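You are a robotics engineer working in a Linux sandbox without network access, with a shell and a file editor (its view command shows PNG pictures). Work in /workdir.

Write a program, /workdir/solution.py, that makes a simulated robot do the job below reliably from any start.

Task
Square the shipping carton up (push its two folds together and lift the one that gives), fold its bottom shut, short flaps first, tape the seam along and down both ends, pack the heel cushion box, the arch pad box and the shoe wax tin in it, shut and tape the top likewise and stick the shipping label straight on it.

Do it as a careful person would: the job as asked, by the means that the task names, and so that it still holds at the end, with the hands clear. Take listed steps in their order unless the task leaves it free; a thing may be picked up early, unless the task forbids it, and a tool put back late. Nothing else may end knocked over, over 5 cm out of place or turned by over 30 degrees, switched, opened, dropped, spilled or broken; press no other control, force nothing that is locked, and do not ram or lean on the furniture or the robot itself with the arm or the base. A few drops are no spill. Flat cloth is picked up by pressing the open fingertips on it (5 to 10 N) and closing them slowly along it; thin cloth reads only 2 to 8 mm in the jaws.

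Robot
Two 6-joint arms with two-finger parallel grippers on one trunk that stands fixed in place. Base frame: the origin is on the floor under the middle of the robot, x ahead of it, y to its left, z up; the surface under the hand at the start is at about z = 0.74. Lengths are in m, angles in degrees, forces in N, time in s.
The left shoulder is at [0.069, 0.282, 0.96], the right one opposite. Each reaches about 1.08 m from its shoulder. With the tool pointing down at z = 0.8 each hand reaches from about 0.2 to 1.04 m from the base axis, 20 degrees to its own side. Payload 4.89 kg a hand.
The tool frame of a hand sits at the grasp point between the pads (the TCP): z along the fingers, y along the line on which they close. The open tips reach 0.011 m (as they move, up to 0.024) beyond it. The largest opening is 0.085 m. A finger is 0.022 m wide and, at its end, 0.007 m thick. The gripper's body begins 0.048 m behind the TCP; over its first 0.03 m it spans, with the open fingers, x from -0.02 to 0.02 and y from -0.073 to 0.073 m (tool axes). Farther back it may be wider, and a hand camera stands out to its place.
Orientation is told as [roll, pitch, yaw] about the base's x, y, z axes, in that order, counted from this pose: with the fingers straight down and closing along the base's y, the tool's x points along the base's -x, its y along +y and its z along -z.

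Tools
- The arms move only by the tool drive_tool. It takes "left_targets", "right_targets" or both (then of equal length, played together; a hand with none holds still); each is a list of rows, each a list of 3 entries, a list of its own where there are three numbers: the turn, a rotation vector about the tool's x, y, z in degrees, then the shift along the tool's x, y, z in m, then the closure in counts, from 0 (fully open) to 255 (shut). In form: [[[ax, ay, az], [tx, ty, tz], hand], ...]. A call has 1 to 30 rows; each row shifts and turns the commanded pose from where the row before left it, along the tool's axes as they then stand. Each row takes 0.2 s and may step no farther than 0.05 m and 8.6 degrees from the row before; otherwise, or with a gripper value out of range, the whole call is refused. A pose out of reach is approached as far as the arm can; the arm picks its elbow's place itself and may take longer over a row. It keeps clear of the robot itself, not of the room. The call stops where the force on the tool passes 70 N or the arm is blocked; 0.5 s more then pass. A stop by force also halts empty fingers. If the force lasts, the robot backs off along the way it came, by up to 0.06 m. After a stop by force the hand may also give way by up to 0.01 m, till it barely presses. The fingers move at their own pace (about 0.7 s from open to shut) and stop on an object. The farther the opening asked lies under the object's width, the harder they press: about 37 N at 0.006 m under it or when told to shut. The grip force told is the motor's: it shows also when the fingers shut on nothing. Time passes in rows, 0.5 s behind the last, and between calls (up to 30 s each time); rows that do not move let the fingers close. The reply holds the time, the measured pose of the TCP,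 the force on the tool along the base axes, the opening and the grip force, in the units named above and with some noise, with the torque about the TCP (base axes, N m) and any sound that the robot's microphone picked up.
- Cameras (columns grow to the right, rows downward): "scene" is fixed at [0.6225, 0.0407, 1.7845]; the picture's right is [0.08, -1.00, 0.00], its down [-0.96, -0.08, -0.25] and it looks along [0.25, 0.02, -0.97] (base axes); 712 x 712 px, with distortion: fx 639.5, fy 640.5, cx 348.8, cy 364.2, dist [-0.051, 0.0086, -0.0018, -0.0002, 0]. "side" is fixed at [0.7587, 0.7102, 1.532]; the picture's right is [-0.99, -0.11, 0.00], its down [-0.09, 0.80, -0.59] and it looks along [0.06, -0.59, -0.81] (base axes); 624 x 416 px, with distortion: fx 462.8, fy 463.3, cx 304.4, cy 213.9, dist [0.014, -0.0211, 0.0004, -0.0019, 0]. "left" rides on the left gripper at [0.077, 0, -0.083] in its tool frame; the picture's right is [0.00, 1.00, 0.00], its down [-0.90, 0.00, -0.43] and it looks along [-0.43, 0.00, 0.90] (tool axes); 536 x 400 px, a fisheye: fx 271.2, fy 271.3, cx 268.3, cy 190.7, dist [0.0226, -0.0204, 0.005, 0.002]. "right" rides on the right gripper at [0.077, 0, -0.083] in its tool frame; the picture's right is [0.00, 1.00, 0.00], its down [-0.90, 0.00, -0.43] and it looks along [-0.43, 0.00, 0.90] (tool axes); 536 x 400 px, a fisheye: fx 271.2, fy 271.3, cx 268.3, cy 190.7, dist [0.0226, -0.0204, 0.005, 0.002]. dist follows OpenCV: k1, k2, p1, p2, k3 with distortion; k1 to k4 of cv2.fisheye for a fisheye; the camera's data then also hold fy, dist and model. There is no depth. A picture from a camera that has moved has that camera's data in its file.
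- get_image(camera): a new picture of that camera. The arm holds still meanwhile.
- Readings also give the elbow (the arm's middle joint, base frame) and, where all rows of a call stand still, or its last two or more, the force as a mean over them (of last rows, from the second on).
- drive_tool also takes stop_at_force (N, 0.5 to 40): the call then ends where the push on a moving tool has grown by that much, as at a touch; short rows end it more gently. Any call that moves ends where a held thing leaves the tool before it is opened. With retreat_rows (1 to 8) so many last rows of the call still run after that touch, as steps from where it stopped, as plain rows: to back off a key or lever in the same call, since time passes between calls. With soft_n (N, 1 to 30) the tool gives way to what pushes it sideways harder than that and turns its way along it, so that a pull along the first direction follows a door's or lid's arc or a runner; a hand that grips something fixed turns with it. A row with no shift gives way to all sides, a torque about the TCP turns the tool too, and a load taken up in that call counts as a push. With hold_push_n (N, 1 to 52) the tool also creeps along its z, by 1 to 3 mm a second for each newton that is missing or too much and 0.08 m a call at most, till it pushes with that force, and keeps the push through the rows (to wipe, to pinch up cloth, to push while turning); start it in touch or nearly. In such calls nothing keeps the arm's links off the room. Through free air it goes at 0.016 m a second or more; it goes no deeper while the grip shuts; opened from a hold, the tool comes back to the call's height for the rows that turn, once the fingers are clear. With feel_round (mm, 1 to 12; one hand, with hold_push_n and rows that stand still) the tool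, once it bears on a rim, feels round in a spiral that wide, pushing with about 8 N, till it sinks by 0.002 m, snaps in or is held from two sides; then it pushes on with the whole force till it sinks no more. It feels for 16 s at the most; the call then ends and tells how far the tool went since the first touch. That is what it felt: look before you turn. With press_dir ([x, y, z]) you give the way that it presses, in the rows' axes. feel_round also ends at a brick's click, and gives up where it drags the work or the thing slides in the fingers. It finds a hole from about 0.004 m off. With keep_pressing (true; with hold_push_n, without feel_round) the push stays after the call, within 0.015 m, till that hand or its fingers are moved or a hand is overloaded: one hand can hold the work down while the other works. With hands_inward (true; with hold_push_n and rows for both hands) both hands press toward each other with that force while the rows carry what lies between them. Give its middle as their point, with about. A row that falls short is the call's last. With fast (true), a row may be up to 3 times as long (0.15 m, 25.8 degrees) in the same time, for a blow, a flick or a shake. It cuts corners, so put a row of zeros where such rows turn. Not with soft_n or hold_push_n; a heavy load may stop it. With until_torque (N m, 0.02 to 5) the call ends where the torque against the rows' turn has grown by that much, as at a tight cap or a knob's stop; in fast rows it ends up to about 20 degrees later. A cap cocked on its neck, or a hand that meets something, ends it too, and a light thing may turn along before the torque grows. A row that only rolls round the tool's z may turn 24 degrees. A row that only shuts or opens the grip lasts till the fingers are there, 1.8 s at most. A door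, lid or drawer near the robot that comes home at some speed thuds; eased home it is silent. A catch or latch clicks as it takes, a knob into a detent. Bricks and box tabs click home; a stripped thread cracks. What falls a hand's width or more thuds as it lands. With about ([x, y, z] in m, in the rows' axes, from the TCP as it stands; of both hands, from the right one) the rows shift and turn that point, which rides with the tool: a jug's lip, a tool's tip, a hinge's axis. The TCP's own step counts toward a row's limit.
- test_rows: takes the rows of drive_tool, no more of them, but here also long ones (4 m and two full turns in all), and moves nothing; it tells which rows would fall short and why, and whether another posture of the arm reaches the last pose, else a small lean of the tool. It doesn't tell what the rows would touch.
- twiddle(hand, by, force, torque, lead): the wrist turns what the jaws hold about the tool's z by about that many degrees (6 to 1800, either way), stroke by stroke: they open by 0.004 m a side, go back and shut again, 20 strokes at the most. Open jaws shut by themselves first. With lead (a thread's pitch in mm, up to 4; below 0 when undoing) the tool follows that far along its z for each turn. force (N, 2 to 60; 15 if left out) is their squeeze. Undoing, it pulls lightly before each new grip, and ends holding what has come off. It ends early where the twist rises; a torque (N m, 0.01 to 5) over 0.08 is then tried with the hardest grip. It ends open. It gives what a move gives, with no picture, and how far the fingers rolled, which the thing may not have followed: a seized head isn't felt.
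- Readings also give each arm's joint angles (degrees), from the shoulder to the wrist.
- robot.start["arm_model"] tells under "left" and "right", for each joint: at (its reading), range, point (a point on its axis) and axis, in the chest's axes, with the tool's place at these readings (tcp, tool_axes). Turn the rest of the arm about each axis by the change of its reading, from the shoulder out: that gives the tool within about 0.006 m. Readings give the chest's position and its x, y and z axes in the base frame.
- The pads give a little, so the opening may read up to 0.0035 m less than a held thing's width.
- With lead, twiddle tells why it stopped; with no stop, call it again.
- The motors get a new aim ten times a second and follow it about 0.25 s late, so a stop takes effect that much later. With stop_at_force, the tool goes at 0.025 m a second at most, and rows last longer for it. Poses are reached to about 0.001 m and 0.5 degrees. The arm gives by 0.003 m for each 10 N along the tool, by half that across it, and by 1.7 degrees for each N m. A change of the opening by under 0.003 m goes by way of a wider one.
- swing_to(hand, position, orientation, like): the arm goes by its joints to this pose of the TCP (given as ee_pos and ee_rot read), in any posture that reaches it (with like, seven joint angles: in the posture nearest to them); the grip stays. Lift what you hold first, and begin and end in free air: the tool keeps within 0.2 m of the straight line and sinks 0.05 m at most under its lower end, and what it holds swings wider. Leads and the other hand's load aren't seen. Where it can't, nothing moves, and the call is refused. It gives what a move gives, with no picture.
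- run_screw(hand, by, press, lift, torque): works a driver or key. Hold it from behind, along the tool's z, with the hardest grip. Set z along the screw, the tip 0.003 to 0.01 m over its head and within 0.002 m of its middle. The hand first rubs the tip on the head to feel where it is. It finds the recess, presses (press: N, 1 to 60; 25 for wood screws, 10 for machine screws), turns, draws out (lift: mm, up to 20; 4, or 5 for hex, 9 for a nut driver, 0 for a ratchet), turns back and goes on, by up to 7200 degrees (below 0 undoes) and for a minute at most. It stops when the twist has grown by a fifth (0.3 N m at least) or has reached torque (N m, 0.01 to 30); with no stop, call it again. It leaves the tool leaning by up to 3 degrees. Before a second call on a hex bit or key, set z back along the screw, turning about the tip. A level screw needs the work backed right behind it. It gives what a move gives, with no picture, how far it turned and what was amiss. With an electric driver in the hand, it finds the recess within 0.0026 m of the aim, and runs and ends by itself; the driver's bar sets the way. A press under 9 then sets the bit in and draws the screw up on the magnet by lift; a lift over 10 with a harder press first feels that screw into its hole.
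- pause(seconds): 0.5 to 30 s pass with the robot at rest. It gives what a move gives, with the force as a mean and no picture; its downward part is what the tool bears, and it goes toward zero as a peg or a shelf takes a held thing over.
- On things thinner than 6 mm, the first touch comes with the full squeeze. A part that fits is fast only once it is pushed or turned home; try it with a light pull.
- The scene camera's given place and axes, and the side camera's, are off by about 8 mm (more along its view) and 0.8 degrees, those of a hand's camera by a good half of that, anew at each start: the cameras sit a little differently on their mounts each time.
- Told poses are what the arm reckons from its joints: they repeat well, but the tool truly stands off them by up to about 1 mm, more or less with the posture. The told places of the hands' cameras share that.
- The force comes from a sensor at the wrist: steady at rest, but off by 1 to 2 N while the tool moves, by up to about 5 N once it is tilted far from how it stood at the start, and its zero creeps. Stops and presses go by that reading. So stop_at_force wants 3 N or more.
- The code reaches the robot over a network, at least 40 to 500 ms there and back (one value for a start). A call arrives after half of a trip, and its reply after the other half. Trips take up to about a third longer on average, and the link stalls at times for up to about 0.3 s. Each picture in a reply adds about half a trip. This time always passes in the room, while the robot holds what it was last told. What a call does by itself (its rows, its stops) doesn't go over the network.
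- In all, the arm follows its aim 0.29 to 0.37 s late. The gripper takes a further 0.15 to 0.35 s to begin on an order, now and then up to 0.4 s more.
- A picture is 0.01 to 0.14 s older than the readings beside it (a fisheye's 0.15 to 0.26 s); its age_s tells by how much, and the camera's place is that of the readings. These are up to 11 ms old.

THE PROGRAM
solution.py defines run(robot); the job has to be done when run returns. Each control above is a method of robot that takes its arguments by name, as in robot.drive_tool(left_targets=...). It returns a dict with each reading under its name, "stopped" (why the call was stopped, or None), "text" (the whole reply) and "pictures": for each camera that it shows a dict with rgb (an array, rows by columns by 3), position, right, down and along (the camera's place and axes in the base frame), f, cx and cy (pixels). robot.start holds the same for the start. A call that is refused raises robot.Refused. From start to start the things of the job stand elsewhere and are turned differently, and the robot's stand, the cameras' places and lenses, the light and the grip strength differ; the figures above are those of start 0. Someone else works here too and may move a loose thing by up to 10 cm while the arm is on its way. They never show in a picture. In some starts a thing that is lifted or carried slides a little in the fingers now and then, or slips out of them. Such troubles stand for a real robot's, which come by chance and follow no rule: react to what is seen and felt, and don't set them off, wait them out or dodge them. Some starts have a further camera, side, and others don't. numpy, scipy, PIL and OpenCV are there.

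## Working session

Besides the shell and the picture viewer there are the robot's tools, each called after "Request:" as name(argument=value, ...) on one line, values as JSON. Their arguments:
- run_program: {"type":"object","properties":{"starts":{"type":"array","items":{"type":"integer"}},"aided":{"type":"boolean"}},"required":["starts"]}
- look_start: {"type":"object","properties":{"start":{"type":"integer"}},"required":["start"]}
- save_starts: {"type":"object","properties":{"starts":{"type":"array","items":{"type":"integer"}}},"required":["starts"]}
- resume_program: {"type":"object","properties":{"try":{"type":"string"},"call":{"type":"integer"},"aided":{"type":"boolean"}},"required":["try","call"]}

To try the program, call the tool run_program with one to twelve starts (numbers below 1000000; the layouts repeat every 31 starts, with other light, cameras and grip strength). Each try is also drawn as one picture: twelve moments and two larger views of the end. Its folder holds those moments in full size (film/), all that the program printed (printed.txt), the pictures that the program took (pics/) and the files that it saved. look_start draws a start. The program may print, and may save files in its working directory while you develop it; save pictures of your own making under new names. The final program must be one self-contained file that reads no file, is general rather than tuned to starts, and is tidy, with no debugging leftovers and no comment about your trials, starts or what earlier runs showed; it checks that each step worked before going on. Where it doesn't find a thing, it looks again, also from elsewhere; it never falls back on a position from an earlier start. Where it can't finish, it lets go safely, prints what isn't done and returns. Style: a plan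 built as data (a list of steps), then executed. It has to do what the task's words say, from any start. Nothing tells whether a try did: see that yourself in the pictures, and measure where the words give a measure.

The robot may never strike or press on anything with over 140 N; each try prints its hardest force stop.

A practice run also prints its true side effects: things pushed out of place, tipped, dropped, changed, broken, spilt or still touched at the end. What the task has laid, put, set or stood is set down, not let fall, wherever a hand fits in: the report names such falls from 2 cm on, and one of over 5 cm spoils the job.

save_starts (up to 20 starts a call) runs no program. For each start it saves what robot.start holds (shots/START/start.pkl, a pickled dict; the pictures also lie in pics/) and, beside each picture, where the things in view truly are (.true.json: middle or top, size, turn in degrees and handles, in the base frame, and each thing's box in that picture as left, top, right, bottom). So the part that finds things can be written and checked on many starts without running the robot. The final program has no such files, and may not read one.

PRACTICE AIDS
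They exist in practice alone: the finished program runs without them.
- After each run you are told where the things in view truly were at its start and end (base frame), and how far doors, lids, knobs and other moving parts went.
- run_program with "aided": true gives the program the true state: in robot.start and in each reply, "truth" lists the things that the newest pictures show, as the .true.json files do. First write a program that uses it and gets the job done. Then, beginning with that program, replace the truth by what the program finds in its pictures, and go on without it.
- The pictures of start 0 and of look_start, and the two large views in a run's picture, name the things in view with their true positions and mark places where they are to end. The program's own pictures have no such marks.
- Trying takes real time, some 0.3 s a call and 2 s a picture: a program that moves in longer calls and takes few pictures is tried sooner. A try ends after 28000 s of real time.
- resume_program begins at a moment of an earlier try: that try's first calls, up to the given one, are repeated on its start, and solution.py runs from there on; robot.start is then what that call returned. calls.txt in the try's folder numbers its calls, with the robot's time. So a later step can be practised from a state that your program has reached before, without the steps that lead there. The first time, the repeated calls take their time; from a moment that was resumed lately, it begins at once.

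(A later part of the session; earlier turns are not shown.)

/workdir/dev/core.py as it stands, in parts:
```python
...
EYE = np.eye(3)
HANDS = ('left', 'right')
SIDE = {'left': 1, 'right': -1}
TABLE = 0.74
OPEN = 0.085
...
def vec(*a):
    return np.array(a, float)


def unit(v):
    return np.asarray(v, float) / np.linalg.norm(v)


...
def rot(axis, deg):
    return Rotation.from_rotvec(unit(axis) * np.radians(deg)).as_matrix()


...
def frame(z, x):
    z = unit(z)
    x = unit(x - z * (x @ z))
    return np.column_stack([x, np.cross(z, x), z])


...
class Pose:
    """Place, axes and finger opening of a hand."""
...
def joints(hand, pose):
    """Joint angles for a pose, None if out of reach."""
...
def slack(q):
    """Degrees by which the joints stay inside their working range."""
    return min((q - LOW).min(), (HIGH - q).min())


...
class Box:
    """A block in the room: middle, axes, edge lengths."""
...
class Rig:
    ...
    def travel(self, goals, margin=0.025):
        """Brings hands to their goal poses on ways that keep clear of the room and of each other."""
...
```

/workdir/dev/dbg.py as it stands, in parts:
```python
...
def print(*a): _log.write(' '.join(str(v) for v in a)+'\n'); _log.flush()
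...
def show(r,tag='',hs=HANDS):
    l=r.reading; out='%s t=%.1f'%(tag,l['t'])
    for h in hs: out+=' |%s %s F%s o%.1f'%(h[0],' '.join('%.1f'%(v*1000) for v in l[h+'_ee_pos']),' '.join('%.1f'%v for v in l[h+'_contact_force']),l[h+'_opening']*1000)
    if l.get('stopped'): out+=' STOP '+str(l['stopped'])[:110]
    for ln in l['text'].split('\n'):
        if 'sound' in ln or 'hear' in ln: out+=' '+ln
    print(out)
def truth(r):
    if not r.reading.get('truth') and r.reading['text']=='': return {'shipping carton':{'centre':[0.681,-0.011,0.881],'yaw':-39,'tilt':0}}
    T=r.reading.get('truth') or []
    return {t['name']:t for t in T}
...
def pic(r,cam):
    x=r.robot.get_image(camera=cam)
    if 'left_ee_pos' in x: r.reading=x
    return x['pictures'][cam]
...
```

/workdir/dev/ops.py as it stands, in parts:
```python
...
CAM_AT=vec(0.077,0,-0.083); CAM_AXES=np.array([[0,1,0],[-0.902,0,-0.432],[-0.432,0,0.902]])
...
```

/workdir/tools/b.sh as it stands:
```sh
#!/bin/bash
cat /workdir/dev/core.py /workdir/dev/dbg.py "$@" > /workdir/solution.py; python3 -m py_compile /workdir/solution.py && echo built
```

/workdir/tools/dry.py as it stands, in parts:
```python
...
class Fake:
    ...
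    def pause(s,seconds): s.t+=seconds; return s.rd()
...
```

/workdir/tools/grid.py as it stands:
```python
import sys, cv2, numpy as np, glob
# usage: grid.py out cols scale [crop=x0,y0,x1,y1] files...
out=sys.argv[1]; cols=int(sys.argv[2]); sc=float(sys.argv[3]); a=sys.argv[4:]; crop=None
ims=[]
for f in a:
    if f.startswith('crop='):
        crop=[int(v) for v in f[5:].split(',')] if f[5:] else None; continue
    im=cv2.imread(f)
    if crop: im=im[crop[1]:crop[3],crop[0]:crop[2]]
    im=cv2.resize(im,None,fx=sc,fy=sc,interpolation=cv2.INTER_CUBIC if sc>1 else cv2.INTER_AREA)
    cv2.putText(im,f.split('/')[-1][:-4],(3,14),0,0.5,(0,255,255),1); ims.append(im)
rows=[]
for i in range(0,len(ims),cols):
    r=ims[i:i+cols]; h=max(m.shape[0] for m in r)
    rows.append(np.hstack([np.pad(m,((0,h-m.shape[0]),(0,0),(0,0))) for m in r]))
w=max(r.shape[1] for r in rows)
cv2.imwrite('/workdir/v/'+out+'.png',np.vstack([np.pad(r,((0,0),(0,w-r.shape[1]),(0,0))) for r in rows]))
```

```bash
cd /workdir; for r in 010 013 014 015 016; do echo "## $r"; cut -c1-170 runs/${r}_start2/log.txt; done; for d in runs/*; do echo -n "$d: "; ls $d/pics | grep png | grep -v ^000 | sed 's/.png//' | tr '\n' ' '; echo; done
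```

```text
## 010
 t=66.0 |l 598.2 69.8 778.8 F1.5 -2.0 1.8 o0.0 |r 719.0 -234.9 843.2 F0.2 0.3 -0.3 o0.0
pin t=67.7 |l 598.3 70.1 765.9 F3.0 -1.7 3.1 o0.0 |r 719.0 -234.9 843.3 F0.0 0.1 -0.5 o0.0 STOP stopped in row 1 (left hand): the force on the tool changed by as much
pin t=68.7 |l 598.1 70.2 765.5 F2.1 -1.0 11.2 o0.0 |r 718.8 -234.9 843.5 F0.1 -0.3 -0.6 o0.0
  T  bw=148 carton[0.727, 0.06, 0.742] y-90.0 t0 ftf=1 lw=32
90 t=71.4 |l 598.1 70.3 765.5 F2.0 -0.4 11.1 o0.0 |r 719.9 -63.4 925.6 F0.5 -1.5 -0.6 o0.0
  T  bw=90 carton[0.727, 0.06, 0.742] y-90.0 t0 ftf=1 lw=90
rel t=74.1 |l 598.1 70.3 765.5 F2.3 -1.5 11.5 o0.0 |r 718.7 -216.3 841.6 F-0.4 -0.2 0.0 o0.0
  T  bw=147 carton[0.727, 0.06, 0.742] y-90.0 t0 lw=33 rw=33
110 t=77.2 |l 598.1 70.3 765.5 F2.1 -1.4 10.9 o0.0 |r 720.0 -8.6 916.9 F0.3 -1.5 -0.9 o0.0
  T  bw=70 carton[0.727, 0.06, 0.742] y-90.0 t0 ftf=1 lw=110 rw=110
rel t=80.1 |l 598.1 70.3 765.5 F2.4 -1.5 10.5 o0.0 |r 718.8 -216.8 841.8 F0.1 1.0 0.2 o0.0
  T  bw=141 carton[0.727, 0.06, 0.742] y-90.0 t0 lw=39 rw=39
130 t=83.5 |l 598.1 70.3 765.5 F2.2 -1.6 10.5 o0.0 |r 720.0 39.9 889.9 F-1.0 -1.3 0.1 o0.0
  T  bw=49 carton[0.727, 0.06, 0.742] y-90.0 t0 ftf=1 lw=131 rw=131
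rel t=86.8 |l 598.1 70.2 765.5 F2.1 -1.8 11.2 o0.0 |r 718.7 -216.7 842.0 F1.0 -0.6 -0.9 o0.0
  T  bw=120 carton[0.727, 0.06, 0.742] y-90.0 t0 lw=60 rw=60
SHORT right [0.719 0.068 0.86 ] [0.7241 0.0629 0.88  ] []
145 t=90.7 |l 598.3 71.0 765.6 F3.8 2.0 9.9 o0.0 |r 724.1 62.9 880.0 F0.7 -22.3 35.9 o0.0
  T  bw=45 carton[0.73, 0.074, 0.742] y-86.0 t0 ftf=1 lw=135 rw=135
SHORT right [ 0.719 -0.217  0.841] [ 0.716  -0.2112  0.82  ] []
rel t=94.6 |l 598.4 71.0 765.6 F2.5 1.6 11.3 o0.0 |r 716.0 -211.2 820.0 F0.2 -0.3 -0.4 o0.0
  T  bw=102 carton[0.73, 0.075, 0.742] y-86.0 t0 ftf=1 lw=78 rw=78
160 t=98.3 |l 598.5 71.1 766.0 F0.2 -2.5 5.4 o0.0 |r 724.2 77.5 873.2 F-1.6 -3.1 9.3 o0.0 STOP stopped in row 16 (right hand): the force on the tool passed its limit
  T  bw=45 carton[0.736, 0.098, 0.742] y-81.0 t0 ftf=1 lw=135 rw=135
rel t=102.2 |l 598.7 71.1 765.8 F2.1 -2.0 4.6 o0.0 |r 720.1 -217.7 840.3 F0.0 0.2 0.9 o0.0
  T  bw=94 carton[0.736, 0.098, 0.742] y-81.0 t0 ftf=1 lw=86 rw=86
  T  bw=94 carton[0.736, 0.098, 0.742] y-81.0 t0 ftf=1 lw=86 rw=86
## 013
pre t=121.5 |l 705.7 253.8 836.4 F1.4 -3.9 3.4 o49.7 |r 759.2 -72.8 838.2 F-1.5 0.4 -1.3 o50.5
sq t=123.2 |l 710.8 224.2 836.5 F-1.5 10.5 3.0 o50.0 |r 754.8 -43.6 838.9 F0.8 -13.8 0.0 o50.8
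  T  bw=90 carton[0.738, 0.091, 0.742] y-81.0 t0 ftf=1 lw=90 rw=90
up t=127.0 |l 746.1 165.9 898.8 F0.1 13.1 1.7 o50.5 |r 745.5 -105.3 900.6 F-1.8 -13.7 -1.2 o50.8
  T  bw=88 carton[0.65, 0.029, 0.894] y-91.0 t90 lw=92 rw=92
down t=128.4 |l 746.2 165.0 886.4 F1.1 11.3 7.3 o50.8 |r 745.4 -106.1 887.1 F-1.9 -15.1 2.2 o51.3
  T  bw=89 carton[0.649, 0.029, 0.882] y-91.0 t90 lw=91 rw=91
rel t=129.9 |l 744.9 190.5 883.8 F0.0 -0.8 1.6 o49.7 |r 743.9 -130.2 885.5 F-1.0 0.8 -0.2 o50.5
  T  bw=89 carton[0.649, 0.03, 0.881] y-91.0 t90 lw=91 rw=91
 t=133.8 |l 735.6 187.5 1008.0 F-0.5 -1.2 2.1 o0.0 |r 734.0 -126.8 1009.5 F0.0 -0.5 -0.3 o0.0
90 t=136.2 |l 735.5 89.5 959.7 F-0.7 2.0 6.9 o0.0 |r 734.0 -28.7 960.7 F-0.7 -2.3 2.6 o0.0
  T  bw=89 carton[0.649, 0.021, 0.881] y-91.0 t90 ftf=1 lbf=84 lw=91 rbf=85 rw=91
  T rel bw=89 carton[0.649, 0.021, 0.881] y-91.0 t90 ftf=1 lbf=42 lw=91 rbf=43 rw=91
90 t=141.2 |l 734.9 89.6 959.3 F0.3 1.2 7.1 o0.0 |r 733.8 -28.3 960.1 F0.2 -1.5 3.6 o0.0
  T  bw=91 carton[0.649, 0.027, 0.881] y-92.0 t90 ftf=1 lbf=85 lw=89 rbf=86 rw=89
  T  bw=91 carton[0.649, 0.027, 0.881] y-92.0 t90 ftf=1 lbf=86 lw=89 rbf=86 rw=89
  T rel bw=91 carton[0.649, 0.027, 0.881] y-92.0 t90 ftf=1 lbf=50 lw=89 rbf=50 rw=89
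115 t=154.8 |l 734.9 88.9 936.4 F-0.7 -0.9 6.9 o0.0 |r 733.9 -28.1 937.6 F-0.8 -0.1 3.4 o0.0
  T  bw=91 carton[0.649, 0.029, 0.881] y-92.0 t90 ftf=1 lbf=113 lw=89 rbf=108 rw=89
  T rel bw=91 carton[0.648, 0.029, 0.881] y-92.0 t90 ftf=1 lbf=58 lw=89 rbf=56 rw=89
115 t=159.8 |l 735.2 88.8 936.3 F0.0 -1.4 7.1 o0.0 |r 734.3 -27.9 937.1 F-0.5 -0.2 2.6 o0.0
  T  bw=91 carton[0.649, 0.029, 0.881] y-92.0 t90 ftf=1 lbf=113 lw=89 rbf=108 rw=89
  T  bw=91 carton[0.649, 0.029, 0.881] y-92.0 t90 ftf=1 lbf=113 lw=89 rbf=108 rw=89
  T rel bw=91 carton[0.648, 0.029, 0.881] y-92.0 t90 ftf=1 lbf=68 lw=89 rbf=65 rw=89
  T  bw=91 carton[0.648, 0.029, 0.881] y-92.0 t90 ftf=1 lbf=68 lw=89 rbf=65 rw=89
## 014
yawed t=182.0 |l 615.0 158.1 889.8 F1.8 -2.1 1.7 o50.0 |r 859.0 -46.4 889.6 F-1.2 0.1 -0.9 o49.7
  T  bw=91 carton[0.681, -0.011, 0.881] y-39.0 t90 ftf=1 lbf=68 lw=89 rbf=65 rw=89
short t=187.5 |l 689.5 97.4 927.6 F0.2 -1.9 5.4 o0.0 |r 780.4 21.2 927.8 F-1.3 0.2 3.8 o0.0
  T  bw=91 carton[0.681, -0.011, 0.881] y-39.0 t90 ftf=1 lbf=120 lw=89 rbf=120 rw=89
  T rel bw=91 carton[0.681, -0.011, 0.881] y-39.0 t90 ftf=1 lbf=72 lw=89 rbf=72 rw=89
15 t=203.3 |l 799.3 140.2 1016.7 F15.0 17.3 0.9 o0.0 |r 671.9 -16.5 1013.5 F-14.1 -18.3 -1.2 o0.0
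  T  bbf=7 btf=1 bw=90 carton[0.684, -0.009, 0.881] y-39.0 t89 fbf=7 lbf=72 lw=90 rbf=72 rw=90
FAIL a move was stopped: stopped in row 5 (right hand): the force on the tool passed its limit at 70 N (the readings are from after the stop); the commanded pose is now t
 t=205.7 |l 799.2 143.9 1015.7 F4.0 3.1 2.1 o0.0 |r 674.7 -13.9 1014.2 F-4.0 -3.6 -1.4 o0.0 STOP stopped in row 5 (right hand): the force on the tool passed its limit at 
[]
  T  bbf=7 btf=1 bw=90 carton[0.686, -0.008, 0.882] y-38.0 t90 fbf=7 ftf=-1 lbf=72 lw=90 rbf=72 rw=90
## 015
A t=202.6 |l 764.0 92.1 938.3 F-0.7 0.2 4.0 o85.3 |r 684.3 -70.0 1026.4 F-0.8 0.5 -1.5 o50.5
  T  bw=91 carton[0.681, -0.011, 0.881] y-39.0 t90 lbf=93 lw=89 rbf=93 rw=89
15 t=204.4 |l 764.1 92.4 938.1 F1.0 1.8 3.0 o85.3 |r 713.1 -34.9 1024.4 F-3.2 -1.9 1.3 o50.8
  T  btf=5 bw=91 carton[0.686, -0.004, 0.881] y-39.0 t90 fbf=9 lbf=93 lw=89 rbf=93 rw=89
45 t=206.3 |l 764.2 92.4 938.4 F1.6 1.2 3.4 o85.3 |r 734.1 -8.7 1005.5 F-3.6 -3.4 5.1 o51.3
  T  bbf=3 btf=12 bw=92 carton[0.703, 0.014, 0.881] y-37.0 t91 fbf=18 ftf=-1 lbf=92 lw=88 rbf=92 rw=88
90 t=208.9 |l 763.4 91.7 938.7 F-0.8 -0.7 3.9 o85.3 |r 743.8 3.1 963.5 F-1.3 -0.5 9.3 o51.3
  T  bbf=1 btf=11 bw=92 carton[0.701, 0.012, 0.881] y-37.0 t90 fbf=67 lbf=92 lw=88 rbf=92 rw=88
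B t=210.8 |l 763.5 91.8 1052.6 F-0.2 0.5 0.6 o84.8 |r 743.8 2.7 963.0 F-1.6 -0.4 11.3 o51.3
  T  bbf=1 btf=10 bw=92 carton[0.701, 0.011, 0.881] y-37.0 t90 fbf=68 lbf=89 lw=88 rbf=88 rw=88
A2 t=217.9 |l 713.3 123.5 967.7 F3.2 6.2 8.3 o0.0 |r 742.9 1.5 959.9 F-4.7 -5.6 6.6 o51.3
  T  bbf=85 bw=92 carton[0.699, 0.009, 0.881] y-37.0 t90 fbf=78 ftf=2 lbf=90 lw=88 rbf=90 rw=88
hold t=220.0 |l 694.7 97.6 961.8 F1.6 0.9 6.1 o55.6 |r 744.1 2.1 959.1 F-0.4 -3.5 4.5 o51.3
  T  bbf=83 bw=92 carton[0.698, -0.016, 0.881] y-23.0 t90 fbf=85 ftf=3 lbf=90 lw=88 rbf=90 rw=88
hold t=221.4 |l 694.0 96.8 957.1 F0.4 0.4 9.1 o55.1 |r 744.0 2.7 957.5 F-0.1 0.2 1.9 o50.5
  T  bbf=89 bw=92 carton[0.698, -0.016, 0.881] y-23.0 t90 fbf=89 ftf=3 lbf=90 lw=88 rbf=90 rw=88
FAIL a move was stopped: stopped in row 2 (right hand): the held thing left the tool; the commanded pose is now the measured one
 t=222.8 |l 694.4 97.1 958.6 F1.6 -0.4 7.9 o55.1 |r 741.4 -0.6 965.4 F1.0 1.0 -1.0 o50.5 STOP stopped in row 2 (right hand): the held thing left the tool; the commanded p
[]
  T  bbf=87 bw=92 carton[0.698, -0.016, 0.881] y-23.0 t90 fbf=88 ftf=3 lbf=90 lw=88 rbf=90 rw=88
## 016
short t=199.8 |l 687.0 97.6 927.6 F1.0 -1.5 5.2 o0.0 |r 780.6 22.5 927.9 F-0.7 -0.4 2.5 o0.0
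  T  bw=91 carton[0.681, -0.011, 0.881] y-39.0 t90 ftf=1 lbf=121 lw=89 rbf=120 rw=89
short t=210.5 |l 687.0 97.5 927.5 F1.0 -1.5 5.5 o0.0 |r 780.5 22.6 927.8 F-0.8 -0.3 2.3 o0.0
  T rel bw=91 carton[0.681, -0.011, 0.881] y-39.0 t90 ftf=1 lbf=73 lw=89 rbf=72 rw=89
short t=216.1 |l 687.3 98.0 927.6 F1.2 -2.0 5.1 o0.0 |r 780.5 22.7 927.2 F-0.4 -0.1 2.9 o0.0
  T  bw=91 carton[0.681, -0.01, 0.881] y-39.0 t90 ftf=1 lbf=121 lw=89 rbf=120 rw=89
short t=226.8 |l 687.3 97.9 927.5 F1.2 -2.1 4.7 o0.0 |r 780.5 22.8 927.1 F0.0 0.0 2.5 o0.0
  T rel bw=91 carton[0.681, -0.01, 0.881] y-39.0 t90 ftf=1 lbf=73 lw=89 rbf=72 rw=89
short t=232.4 |l 687.1 97.9 927.8 F0.6 -1.7 5.3 o0.0 |r 780.7 22.7 927.7 F-0.2 0.0 2.6 o0.0
  T  bw=91 carton[0.68, -0.01, 0.881] y-39.0 t90 ftf=1 lbf=120 lw=89 rbf=120 rw=89
short t=243.0 |l 687.2 97.8 927.8 F0.6 -1.9 5.2 o0.0 |r 780.6 22.7 927.7 F-1.0 0.2 3.0 o0.0
  T rel bw=91 carton[0.68, -0.01, 0.881] y-39.0 t90 ftf=1 lbf=73 lw=89 rbf=72 rw=89
short t=248.6 |l 686.7 97.6 927.3 F2.2 -2.1 4.6 o0.0 |r 780.1 22.5 927.3 F-0.3 -0.4 2.8 o0.0
  T  bw=91 carton[0.68, -0.011, 0.881] y-39.0 t90 ftf=1 lbf=121 lw=89 rbf=120 rw=89
short t=259.3 |l 686.5 97.7 927.1 F1.9 -2.6 5.0 o0.0 |r 780.0 22.6 927.2 F-0.5 0.1 2.9 o0.0
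  T rel bw=91 carton[0.68, -0.011, 0.881] y-39.0 t90 ftf=1 lbf=73 lw=89 rbf=73 rw=89
runs/003_start2: 002_right 004_right 007_right 009_right 012_right 014_right 017_scene 
runs/004_start2: 010_side 011_left 012_right 015_side 020_side 024_side 025_scene 027_side 030_side 
runs/005_start2: 006_side 007_right 011_side 016_side 019_side 020_scene 022_side 025_side 
runs/006_start2: 010_side 015_side 019_side 023_side 
runs/007_start2: 021_side 022_left 
runs/008_start2: 031_side 044_side 
runs/009_start2: 030_right 044_side 050_side 
runs/010_start2: 055_side 065_side 072_side 
runs/011_start2: 079_side 084_side 099_side 101_side 
runs/012_start2: 080_side 085_side 101_side 103_side 
runs/013_start2: 079_side 084_side 099_side 101_side 
runs/014_start2: 102_side 121_side 
runs/015_start2: 124_side 131_side 133_side 
runs/016_start2: 
runs/017_start2: 122_side 133_side 138_right 141_right 143_right 146_right 147_side 148_left 
runs/018_start2: 149_left 156_side 162_side 163_scene 164_left 
runs/019_start2: 150_left 168_side 181_scene 184_scene 185_side 
runs/020_start2: 150_left 161_side 
runs/021_start2: 150_left 173_scene 176_scene 177_side 180_left 
runs/022_start2: 002_left 005_right 008_right 010_right 013_right 016_right 
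runs/023_start2: 179_scene 187_scene 189_scene 
runs/024_start2: 188_left 195_right 
runs/025_start2: 196_right 199_right 201_right 203_right 206_right 209_right 212_right 213_side 218_left 219_right 220_side 
runs/026_start2: 221_side 226_left 230_left 231_right 235_right 240_right 243_right 245_side 246_left ls: cannot access 'runs/016_start2/pics': No such file or directory
```

```bash
cd /workdir; for r in 007 009; do echo "## $r"; sed -n '/^def run/,$p' runs/${r}_start2/solution.py; done; cut -c1-150 runs/007_start2/log.txt | head -40; echo; cut -c1-170 runs/017_start2/log.txt; python3 tools/grid.py a 3 0.9 runs/017_start2/pics/1*.png runs/023_start2/pics/189_scene.png
```

```text
## 007
def run(robot):
    b=Bot(robot)
    RR=lambda a: rot(X,a)@rpy(0,0,-90)
    cx=0.788; yl=0.182; yr=-0.222
    b.move(left=at(V(cx,yl+0.02,0.85),RR(0),100),right=at(V(cx,yr-0.02,0.85),RR(5),100),hold=2)
    b.move(left=at(V(cx,yl+0.02,0.7415),RR(0),100),right=at(V(cx,yr-0.02,0.7435),RR(5),100))
    b.move(left=(b.p['left']-Y*0.008,None)); b.show('L',['left']); b.tell()
    b.move(right=(b.p['right']+Y*0.04,None),stop_at_force=8); b.show('R'); b.tell()
    b.move(right=(b.p['right']+Y*0.006,None)); b.show('squeeze'); b.tell()
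    b.move(right=(b.p['right']+Y*0.0015+Z*0.03,None),step=0.01); b.show('lift'); b.tell()
    for i in range(10):
        b.move(right=(b.p['right']+Y*0.002,None)); b.show('squeeze'); b.tell()
        if abs(b.F('right')[1])>52: break
    b.pic('side'); b.pic('left')
## 009
def run(robot):
    b=Bot(robot,{'left':100,'right':100})
    RR=lambda a,p=0: rot(X,a)@rot(Y,p)@rpy(0,0,-90)
    B=V(0.789,-0.036,0.743)
    def pose(th,a,deep,p=0,over=0.006):
        t=np.radians(th); C=B+V(0,-np.cos(t),np.sin(t))*0.18; R=RR(a,p); n=R[:,0]
        return at(C-n*(0.011+0.003-deep)+R[:,2]*over,R,100)
    for th,a,d in ((18,2,0.010),(25,0,0.006),(35,-5,0.004),(50,-10,0.003),(65,-15,0.003),(78,-18,0.003)):
        sh=V(-0.02,-0.025,0)*(th>=50); B+=sh
        b.move(right=pose(th,a,d),left=(b.p['left']+sh,None),step=0.01); b.show(th); b.tell()
    b.pic('right')
    b.move(left=[(b.p['left']+Y*0.015,None),(b.p['left']+V(-0.1,0.12,0.14),None)]); b.show('L'); b.tell()
    for th in (90,105,120):
        b.move(right=pose(th,-20,0.003,over=0.008),step=0.01); b.show(th); b.tell()
        if th==120: b.pic('side')
        b.move(right=[pose(th-15,-20,0.002),pose(th-30,-20,0.0),pose(th-45,-15,0.0)],step=0.02); b.show('rel'); b.tell()
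        b.pause(2); b.tell()
        if th<120: b.move(right=[pose(th-30,-20,0.002),pose(th-15,-20,0.003),pose(th,-20,0.003)],step=0.02); b.tell()
    b.pause(10); b.tell(); b.pic('side')
L t=6.2 |l 787.7 194.1 761.7 F-0.3 0.5 0.3 o52.4
  T  bw=178 carton[0.788, 0.07, 0.742] y-90.0 t0 lw=2 rw=2
R t=8.1 |l 787.9 196.8 761.6 F-0.4 1.6 0.1 o52.4 |r 788.8 -226.8 763.9 F-0.2 -0.9 -0.8 o52.4 STOP stopped in row 1 (right hand): the force on the tool
  T  bw=178 carton[0.788, 0.076, 0.742] y-90.0 t0 lw=2 rw=2
squeeze t=9.2 |l 788.1 199.6 761.5 F-0.8 8.2 0.2 o52.4 |r 788.4 -223.3 764.1 F0.4 -9.3 -1.3 o52.4
  T  bw=178 carton[0.788, 0.079, 0.742] y-90.0 t0 lw=2 rw=2
lift t=10.8 |l 788.1 199.8 761.5 F-0.6 8.1 0.4 o52.4 |r 787.8 -222.2 792.7 F-0.6 -8.7 -0.2 o52.4
  T  bw=178 carton[0.788, 0.079, 0.75] y-90.0 t4 lw=2 rw=2
squeeze t=11.9 |l 788.3 200.2 761.5 F-0.6 9.7 0.4 o52.4 |r 788.2 -221.3 793.7 F-0.7 -12.1 -0.3 o52.4
  T  bw=178 carton[0.788, 0.08, 0.75] y-90.0 t4 lw=2 rw=2
squeeze t=13.0 |l 788.1 201.2 761.6 F-0.3 11.7 0.7 o52.4 |r 788.3 -220.3 793.6 F0.1 -13.0 -0.2 o52.4
  T  bw=178 carton[0.788, 0.081, 0.75] y-90.0 t4 lw=2 rw=2
squeeze t=14.1 |l 788.4 202.3 761.4 F-0.9 15.4 1.1 o52.4 |r 788.1 -219.1 793.9 F-0.1 -16.3 -0.4 o52.4
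  T  bw=178 carton[0.788, 0.082, 0.75] y-90.0 t4 lw=2 rw=2
squeeze t=15.1 |l 788.5 203.4 761.5 F0.0 17.4 0.7 o52.4 |r 788.9 -217.9 793.7 F-0.5 -19.5 0.6 o52.4
  T  bw=178 carton[0.788, 0.083, 0.75] y-90.0 t4 lw=2 rw=2
squeeze t=16.2 |l 788.6 204.1 761.7 F-0.3 18.9 1.1 o52.4 |r 788.4 -217.0 793.8 F0.0 -22.2 0.8 o52.4
  T  bw=178 carton[0.788, 0.084, 0.75] y-90.0 t4 lw=2 rw=2
squeeze t=17.3 |l 788.8 204.8 761.8 F-0.8 21.4 1.1 o52.4 |r 788.9 -216.2 793.9 F-0.4 -24.1 0.8 o52.4
  T  bw=178 carton[0.789, 0.085, 0.75] y-90.0 t4 lw=2 rw=2
squeeze t=18.4 |l 789.0 205.7 761.6 F-1.1 24.5 1.5 o52.4 |r 788.9 -215.0 793.7 F-0.4 -26.6 0.4 o52.4
  T  bw=178 carton[0.789, 0.086, 0.75] y-90.0 t4 lw=2 rw=2
squeeze t=19.4 |l 789.0 206.2 761.6 F-1.0 25.9 1.8 o52.4 |r 789.0 -214.4 794.2 F-0.7 -28.9 1.0 o52.4
  T  bw=178 carton[0.789, 0.086, 0.75] y-90.0 t4 lw=2 rw=2
squeeze t=20.5 |l 788.9 206.6 761.9 F-0.7 26.8 1.2 o52.4 |r 789.0 -212.5 794.8 F-0.5 -30.0 3.0 o52.4
  T  bw=168 carton[0.789, 0.086, 0.742] y-90.0 t0 lw=12 rw=12
squeeze t=21.5 |l 788.9 207.4 761.8 F-0.4 29.0 1.2 o52.4 |r 789.5 -211.3 795.2 F-0.8 -32.1 3.5 o52.4
  T  bw=168 carton[0.789, 0.087, 0.742] y-90.0 t0 lw=12 rw=12

A t=202.6 |l 764.4 92.0 917.1 F-0.5 0.1 5.7 o85.3 |r 653.6 -44.9 1035.3 F-0.9 0.3 -1.5 o50.5
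  T  bw=91 carton[0.681, -0.011, 0.881] y-39.0 t90 lbf=111 lw=89 rbf=110 rw=89
15 t=204.8 |l 764.9 93.1 916.7 F2.0 1.9 4.9 o85.3 |r 682.9 -8.7 1031.9 F-2.7 -2.5 1.9 o50.8
  T  btf=2 bw=91 carton[0.682, -0.009, 0.881] y-39.0 t90 fbf=14 lbf=111 lw=89 rbf=110 rw=89
45 t=206.6 |l 764.6 92.8 916.6 F0.9 1.4 4.6 o85.3 |r 706.0 18.7 1007.8 F-0.7 -1.9 3.9 o50.8
  T  btf=2 bw=91 carton[0.682, -0.009, 0.881] y-39.0 t90 fbf=43 lbf=111 lw=89 rbf=110 rw=89
90 t=208.5 |l 763.9 91.7 916.1 F-0.9 -1.4 4.0 o85.3 |r 713.4 28.2 962.1 F1.1 2.7 5.7 o50.8
  T  bw=91 carton[0.681, -0.011, 0.881] y-39.0 t90 fbf=84 lbf=112 lw=89 rbf=110 rw=89
B t=210.2 |l 764.0 92.3 1052.3 F0.2 0.2 0.1 o84.8 |r 713.1 27.9 957.9 F-0.7 0.8 4.6 o50.8
  T  bw=91 carton[0.68, -0.011, 0.881] y-39.0 t90 fbf=89 ftf=2 lbf=90 lw=89 rbf=90 rw=89
A2 t=215.6 |l 763.6 91.2 960.4 F-1.3 -1.5 7.2 o50.5 |r 713.4 27.7 957.3 F0.7 2.8 3.6 o50.8
  T  bbf=85 btf=1 bw=91 carton[0.68, -0.011, 0.881] y-39.0 t90 fbf=90 ftf=1 lbf=90 lw=89 rbf=90 rw=89
  T rel bbf=48 btf=1 bw=91 carton[0.68, -0.011, 0.881] y-39.0 t90 fbf=52 ftf=1 lbf=88 lw=89 rbf=88 rw=89
[0.7379 0.0605 0.74  ] [[ 0.6293 -0.7771  0.    ]
 [ 0.7771  0.6293  0.    ]
 [ 0.      0.      1.    ]]
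hold t=230.8 |l 687.5 102.1 961.9 F1.3 -2.3 8.9 o65.6 |r 904.4 -462.3 851.0 F-0.3 -0.7 -0.7 o60.5
  T  bbf=82 bw=90 carton[0.681, -0.011, 0.881] y-39.0 t90 fbf=82 ftf=1 lbf=89 lw=90 rbf=89 red tape gun[0.888, -0.405, 0.769] y90.0 t0 rw=90
hold t=231.9 |l 687.1 101.6 954.6 F0.8 -2.0 10.0 o65.9 |r 904.4 -462.3 851.0 F0.2 -0.3 -0.9 o60.5
  T  bbf=88 bw=90 carton[0.681, -0.011, 0.881] y-39.0 t90 fbf=89 ftf=1 lbf=90 lw=90 rbf=90 red tape gun[0.888, -0.405, 0.769] y90.0 t0 rw=90
grip t=236.3 |l 687.3 102.0 954.3 F1.2 -2.8 8.9 o65.6 |r 904.8 -448.9 772.2 F0.3 0.6 0.0 o21.9
  T  bbf=88 bw=90 carton[0.681, -0.011, 0.881] y-39.0 t90 fbf=89 ftf=1 lbf=90 lw=90 rbf=90 red tape gun[0.888, -0.405, 0.769] y90.0 t0 rw=90
lift t=238.9 |l 687.4 102.1 954.2 F0.5 -2.4 9.5 o65.6 |r 884.3 -447.9 891.8 F0.2 -0.3 -4.5 o21.9
  T  bbf=88 bw=90 carton[0.681, -0.011, 0.881] y-39.0 t90 fbf=89 ftf=1 lbf=90 lw=90 rbf=90 red tape gun[0.867, -0.405, 0.889] y90.0 t0 rw=90
[-0.17, -0.01, 0.0]
ready t=245.7 |l 687.4 102.4 954.2 F1.0 -2.3 9.4 o65.6 |r 918.7 -85.4 1051.9 F-1.5 0.7 -6.0 o21.9
  T  bbf=89 bw=90 carton[0.681, -0.011, 0.881] y-39.0 t90 fbf=90 ftf=1 lbf=90 lw=90 rbf=90 red tape gun[0.925, -0.087, 1.006] y142.0 t90 rw=90
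[0.16, -0.12, -0.18]
```

View /workdir/v/a.png

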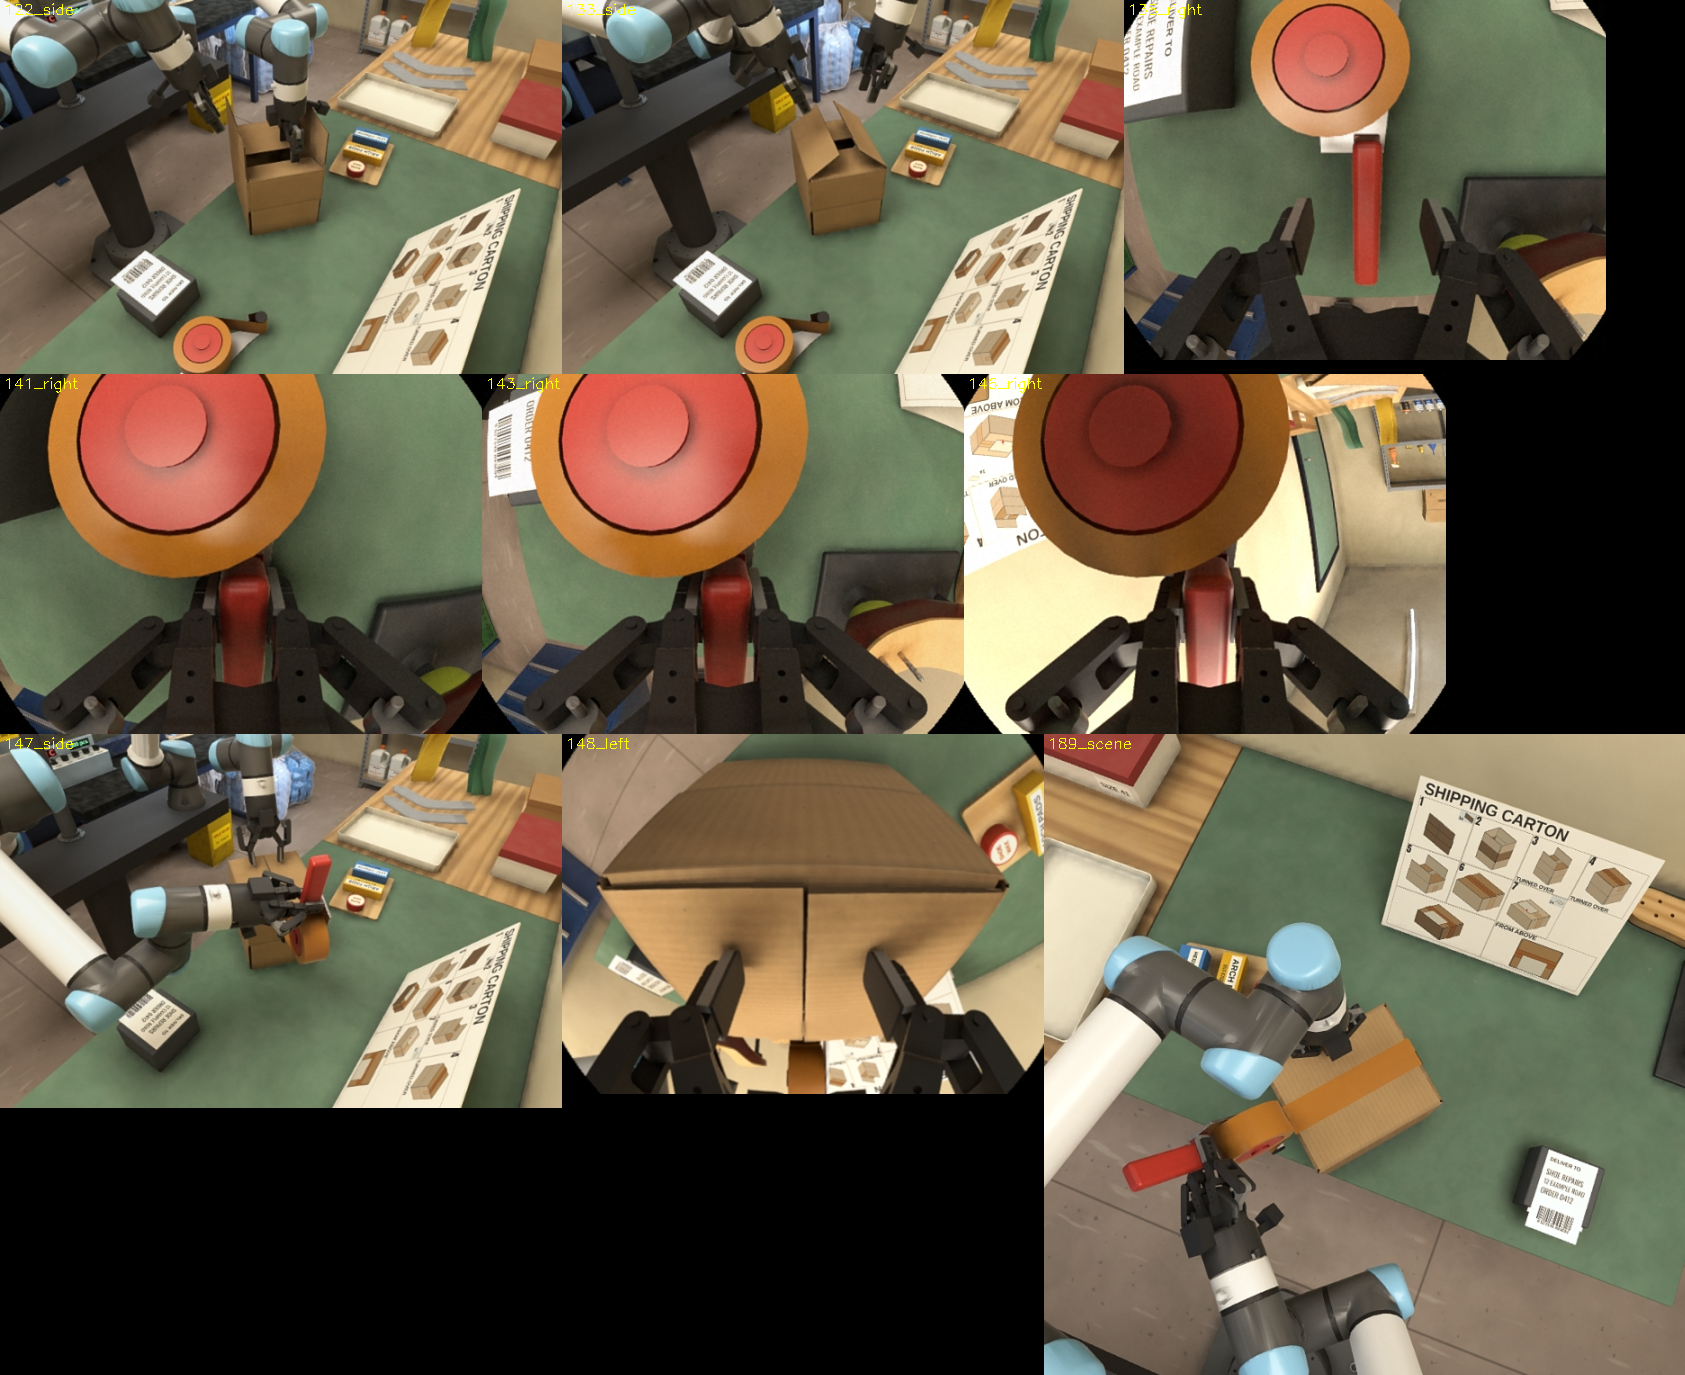

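```bash
cd /workdir; cat > dev/s1.py <<'E'
def view_pose(eye,target,o=OPEN):
    z=unit(target-eye); R=frame(z,Z+0.3*z*vec(1,1,0))@rot(Y,12)
    return Pose(eye-R@CAM_AT,R,o)
import pickle
@guarded
def run(r):
    r.room={'table':Box((1.1,0,TABLE),EYE,(1.05,3,0.3)),'card':Box((1.2,0,0.9),EYE,(0.36,2,0.32))}
    T=truth(r); out=[]
    def pics(cams):
        for c in cams:
            p=pic(r,c); out.append((c,p,dict(r.aim),truth(r),{k:v for k,v in r.reading.items() if k not in('pictures','truth')}))
    def vp(h,eye,target):
        z=unit(target-eye); R=frame(z,-z*vec(1,1,0))@rot(Y,11)
        P=Pose(eye-R@CAM_AT,R,OPEN); print(h,P.p,joints(h,P),slack(joints(h,P))); return P
    r.travel({h:vp(h,vec(0.55,0.03+0.3*SIDE[h],1.2),vec(0.82,0.03+0.28*SIDE[h],TABLE)) for h in HANDS}); r.pause(); pics(['scene','left','right'])
    t=truth(r).get('shipping carton') or {'centre':[0.8,0.1,0],'yaw':-90}
    c=vec(*t['centre'][:2],TABLE)-rot(Z,t['yaw']+90)@Y*0.09
    for az in({'left':105,'right':200},{'left':160,'right':255}):
        r.travel({h:vp(h,c+rot(Z,a)@X*0.24+Z*0.37,c) for h,a in az.items()}); r.pause(); pics(['left','right'])
    show(r)
    pickle.dump([(c,p,{h:(a.p,a.R,a.o) for h,a in aim.items()},t,rd) for c,p,aim,t,rd in out],open('views.pkl','wb'))
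E
tools/b.sh dev/ops.py dev/s1.py; python3 - <<'E'
import re
s=open('/workdir/tools/dry.py').read()
print('ok')
E
python3 tools/dry.py /workdir/shots/0/start.pkl
```

```text
built
ok
left [0.65   0.3226 1.1474] [ -4.8275   2.1407  94.0251 115.4202  86.9887  -8.5529] 60.97487276781129
right [ 0.65   -0.2626  1.1474] [  1.9523   4.0906  92.0107 115.5666  89.2385  -2.1535] 62.98927004029153
left [0.7153 0.0652 1.0618] [ 11.6691  26.4367  74.1639 110.8635  70.4693 -61.56  ] 56.4693467365
right [ 0.6217 -0.1147  1.0618] [ 15.823    9.5928  99.794  131.3034  88.4385  -3.8746] 55.20596652130493
left [ 0.6217 -0.0206  1.0618] [ 28.3664  19.9456  86.3991 128.1022  93.1204   7.7665] 68.6008986474558
right [ 0.7153 -0.2005  1.0618] [ -0.1762  20.4848  81.6093 107.9867  68.7978 -74.0724] 54.79782743613018
 t=8.5 |l 621.7 -20.6 1061.8 F0.0 0.0 0.0 o85.0 |r 715.3 -200.5 1061.8 F0.0 0.0 0.0 o85.0
calls 3 sim 8 cpu 0.4
```

Request:
run_program(starts=[0,3,8,9,13,16,17,22,23,26,28,29], aided=true)

```text
start 0: the program ran to its end; ended at 15 s after 13 calls; force stops 0; side effects: none; picture: runs/027_start0/film.png
truly, at the start (base frame, m): shipping carton middle [0.845, 0.09, 0.742], turned -107.0 degrees; heel cushion box middle [0.872, 0.438, 0.767], turned 136.0 degrees; shipping carton inside top [0.803, 0.103, 0.833], turned -107.0 degrees; arch pad box middle [0.817, 0.381, 0.764], turned 136.0 degrees; shoe wax tin middle [0.762, 0.323, 0.761], turned 136.0 degrees; shipping label middle [0.717, -0.301, 0.815], turned -104.0 degrees; shipping carton back bottom flap middle [0.7, -0.053, 0.752], turned to 0.0 degrees (shut 90.0, open 0.0); shipping carton right bottom flap middle [0.698, -0.074, 0.745], turned to -0.0 degrees (shut 90.0, open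 0.0); label feeder middle [0.731, -0.304, 0.777], turned -104.0 degrees; shipping carton back wall middle [0.792, -0.082, 0.752], turned to 178.0 degrees (shut 90.0, open 0.0); shipping carton back top flap middle [0.884, -0.111, 0.752], turned to 0.0 degrees (shut 90.0, open 0.0); shipping carton front bottom flap middle [0.754, 0.118, 0.742], turned to 0.0 degrees (shut 90.0, open 0.0); shipping carton left bottom flap middle [0.763, 0.136, 0.749], turned to 0.0 degrees (shut 90.0, open 0.0); order board middle [0.818, 0.382, 0.744], turned 136.0 degrees; red tape gun middle [0.883, -0.338, 0.769], turned 90.0 degrees
truly, at the end (base frame, m): shipping carton middle [0.845, 0.09, 0.742], turned -107.0 degrees; heel cushion box middle [0.872, 0.438, 0.767], turned 136.0 degrees; shipping carton inside top [0.803, 0.103, 0.833], turned -107.0 degrees; arch pad box middle [0.817, 0.381, 0.764], turned 136.0 degrees; shoe wax tin middle [0.762, 0.323, 0.761], turned 136.0 degrees; shipping label middle [0.717, -0.301, 0.815], turned -104.0 degrees; shipping carton back wall middle [0.792, -0.082, 0.752], turned to 178.0 degrees (shut 90.0, open 0.0); shipping carton right wall middle [0.786, -0.101, 0.745], turned to 2.0 degrees (shut 90.0, open 0.0); shipping carton back top flap middle [0.884, -0.111, 0.752], turned to 0.0 degrees (shut 90.0, open 0.0); shipping carton back bottom flap middle [0.7, -0.053, 0.752], turned to 0.0 degrees (shut 90.0, open 0.0); shipping carton right top flap middle [0.874, -0.129, 0.745], turned to -0.0 degrees (shut 90.0, open 0.0); shipping carton right bottom flap middle [0.698, -0.074, 0.745], turned to -0.0 degrees (shut 90.0, open 0.0); shipping carton left bottom flap middle [0.763, 0.136, 0.749], turned to 0.0 degrees (shut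 90.0, open 0.0); shipping carton front bottom flap middle [0.754, 0.118, 0.742], turned to 0.0 degrees (shut 90.0, open 0.0); label feeder middle [0.731, -0.304, 0.777], turned -104.0 degrees; shipping carton left wall middle [0.851, 0.109, 0.749], turned to 2.0 degrees (shut 90.0, open 0.0)
truly, parts that move: shipping carton back bottom flap turns from 90 (shut) to 0 (open) degrees: 0 at the start, 0 to 0 on the way, 0 at the end; shipping carton right bottom flap turns from 90 (shut) to 0 (open) degrees: -0 at the start, -0 to -0 on the way, -0 at the end; shipping carton back wall turns from 90 (shut) to 0 (open) degrees: 178 at the start, 178 to 178 on the way, 178 at the end; shipping carton back top flap turns from 90 (shut) to 0 (open) degrees: 0 at the start, 0 to 0 on the way, 0 at the end; shipping carton front bottom flap turns from 90 (shut) to 0 (open) degrees: 0 at the start, 0 to 0 on the way, 0 at the end; shipping carton left bottom flap turns from 90 (shut) to 0 (open) degrees: 0 at the start, 0 to 0 on the way, 0 at the end; shipping carton left wall turns from 90 (shut) to 0 (open) degrees: 2 at the start, 2 to 2 on the way, 2 at the end; shipping carton left top flap turns from 90 (shut) to 0 (open) degrees: 0 at the start, 0 to 0 on the way, 0 at the end

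start 3: the program ran to its end; ended at 13 s after 13 calls; force stops 0; side effects: none; picture: runs/027_start3/film.png
truly, at the start (base frame, m): shipping carton middle [0.788, 0.02, 0.742], turned -90.0 degrees; heel cushion box middle [0.92, 0.336, 0.767], turned 138.0 degrees; shipping carton inside top [0.743, 0.02, 0.833], turned -90.0 degrees; arch pad box middle [0.867, 0.277, 0.764], turned 138.0 degrees; shoe wax tin middle [0.814, 0.218, 0.761], turned 138.0 degrees; shipping label middle [0.709, -0.39, 0.815], turned -90.0 degrees; shipping carton back bottom flap middle [0.692, -0.16, 0.752], turned to 0.0 degrees (shut 90.0, open 0.0); shipping carton right bottom flap middle [0.696, -0.18, 0.745], turned to -0.0 degrees (shut 90.0, open 0.0); shipping carton back wall middle [0.788, -0.16, 0.752], turned to 178.0 degrees (shut 90.0, open 0.0); label feeder middle [0.723, -0.39, 0.777], turned -90.0 degrees; shipping carton front bottom flap middle [0.692, 0.02, 0.742], turned to 0.0 degrees (shut 90.0, open 0.0); shipping carton left bottom flap middle [0.696, 0.04, 0.749], turned to 0.0 degrees (shut 90.0, open 0.0); shipping carton back top flap middle [0.884, -0.16, 0.752], turned to 0.0 degrees (shut 90.0, open 0.0); shipping carton left wall middle [0.788, 0.04, 0.749], turned to 2.0 degrees (shut 90.0, open 0.0); shipping carton front top flap middle [0.884, 0.02, 0.742], turned to 0.0 degrees (shut 90.0, open 0.0); shipping carton left top flap middle [0.88, 0.04, 0.749], turned to 0.0 degrees (shut 90.0, open 0.0)
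truly, at the end (base frame, m): shipping carton middle [0.788, 0.02, 0.742], turned -90.0 degrees; heel cushion box middle [0.92, 0.336, 0.767], turned 138.0 degrees; shipping carton inside top [0.743, 0.02, 0.833], turned -90.0 degrees; arch pad box middle [0.867, 0.277, 0.764], turned 138.0 degrees; shoe wax tin middle [0.814, 0.218, 0.761], turned 138.0 degrees; shipping label middle [0.709, -0.39, 0.815], turned -90.0 degrees; shipping carton back wall middle [0.788, -0.16, 0.752], turned to 178.0 degrees (shut 90.0, open 0.0); shipping carton back bottom flap middle [0.692, -0.16, 0.752], turned to 0.0 degrees (shut 90.0, open 0.0); shipping carton left bottom flap middle [0.696, 0.04, 0.749], turned to 0.0 degrees (shut 90.0, open 0.0); shipping carton right bottom flap middle [0.696, -0.18, 0.745], turned to -0.0 degrees (shut 90.0, open 0.0); shipping carton front bottom flap middle [0.692, 0.02, 0.742], turned to 0.0 degrees (shut 90.0, open 0.0); shipping carton back top flap middle [0.884, -0.16, 0.752], turned to 0.0 degrees (shut 90.0, open 0.0); label feeder middle [0.723, -0.39, 0.777], turned -90.0 degrees; shipping carton left wall middle [0.788, 0.04, 0.749], turned to 2.0 degrees (shut 90.0, open 0.0); shipping carton left top flap middle [0.88, 0.04, 0.749], turned to 0.0 degrees (shut 90.0, open 0.0); red tape gun middle [0.888, -0.455, 0.769], turned 90.0 degrees
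truly, parts that move: shipping carton back bottom flap turns from 90 (shut) to 0 (open) degrees: 0 at the start, 0 to 0 on the way, 0 at the end; shipping carton right bottom flap turns from 90 (shut) to 0 (open) degrees: -0 at the start, -0 to -0 on the way, -0 at the end; shipping carton back wall turns from 90 (shut) to 0 (open) degrees: 178 at the start, 178 to 178 on the way, 178 at the end; shipping carton front bottom flap turns from 90 (shut) to 0 (open) degrees: 0 at the start, 0 to 0 on the way, 0 at the end; shipping carton left bottom flap turns from 90 (shut) to 0 (open) degrees: 0 at the start, 0 to 0 on the way, 0 at the end; shipping carton back top flap turns from 90 (shut) to 0 (open) degrees: 0 at the start, 0 to 0 on the way, 0 at the end; shipping carton left wall turns from 90 (shut) to 0 (open) degrees: 2 at the start, 2 to 2 on the way, 2 at the end; shipping carton front top flap turns from 90 (shut) to 0 (open) degrees: 0 at the start, 0 to 0 on the way, 0 at the end

start 8: the program ran to its end; ended at 11 s after 13 calls; force stops 0; side effects: none; picture: runs/027_start8/film.png
truly, at the start (base frame, m): shipping carton middle [0.812, 0.119, 0.742], turned -74.0 degrees; heel cushion box middle [0.968, 0.394, 0.767], turned 108.0 degrees; shipping carton inside top [0.769, 0.107, 0.833], turned -74.0 degrees; arch pad box middle [0.892, 0.37, 0.764], turned 108.0 degrees; shoe wax tin middle [0.817, 0.346, 0.761], turned 108.0 degrees; shipping label middle [0.696, -0.338, 0.815], turned -65.0 degrees; label feeder middle [0.708, -0.333, 0.777], turned -65.0 degrees; order board middle [0.894, 0.371, 0.744], turned 108.0 degrees; shipping carton back bottom flap middle [0.769, -0.08, 0.752], turned to 0.0 degrees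 (shut 90.0, open 0.0); shipping carton right bottom flap middle [0.778, -0.099, 0.745], turned to -0.0 degrees (shut 90.0, open 0.0); shipping carton left bottom flap middle [0.718, 0.113, 0.749], turned to 0.0 degrees (shut 90.0, open 0.0); shipping carton left wall middle [0.807, 0.138, 0.749], turned to 2.0 degrees (shut 90.0, open 0.0); shipping carton front bottom flap middle [0.719, 0.093, 0.742], turned to 0.0 degrees (shut 90.0, open 0.0); shipping carton left top flap middle [0.895, 0.164, 0.749], turned to 0.0 degrees (shut 90.0, open 0.0); shipping carton back wall middle [0.861, -0.054, 0.752], turned to 178.0 degrees (shut 90.0, open 0.0); shipping carton right wall middle [0.867, -0.074, 0.745], turned to 2.0 degrees (shut 90.0, open 0.0)
truly, at the end (base frame, m): heel cushion box middle [0.968, 0.394, 0.767], turned 108.0 degrees; shipping carton inside top [0.769, 0.107, 0.833], turned -74.0 degrees; arch pad box middle [0.892, 0.37, 0.764], turned 108.0 degrees; shoe wax tin middle [0.817, 0.346, 0.761], turned 108.0 degrees; shipping label middle [0.696, -0.338, 0.815], turned -65.0 degrees; shipping carton back bottom flap middle [0.769, -0.08, 0.752], turned to 0.0 degrees (shut 90.0, open 0.0); shipping carton left bottom flap middle [0.718, 0.113, 0.749], turned to 0.0 degrees (shut 90.0, open 0.0); shipping carton right bottom flap middle [0.778, -0.099, 0.745], turned to -0.0 degrees (shut 90.0, open 0.0); shipping carton back wall middle [0.861, -0.054, 0.752], turned to 178.0 degrees (shut 90.0, open 0.0); shipping carton front bottom flap middle [0.719, 0.093, 0.742], turned to 0.0 degrees (shut 90.0, open 0.0); shipping carton right wall middle [0.867, -0.074, 0.745], turned to 2.0 degrees (shut 90.0, open 0.0); shipping carton left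 wall middle [0.807, 0.138, 0.749], turned to 2.0 degrees (shut 90.0, open 0.0); shipping carton back top flap middle [0.954, -0.028, 0.752], turned to 0.0 degrees (shut 90.0, open 0.0); shipping carton right top flap middle [0.956, -0.048, 0.745], turned to -0.0 degrees (shut 90.0, open 0.0); red tape gun middle [0.887, -0.333, 0.769], turned 85.0 degrees; shipping carton left top flap middle [0.895, 0.164, 0.749], turned to 0.0 degrees (shut 90.0, open 0.0)
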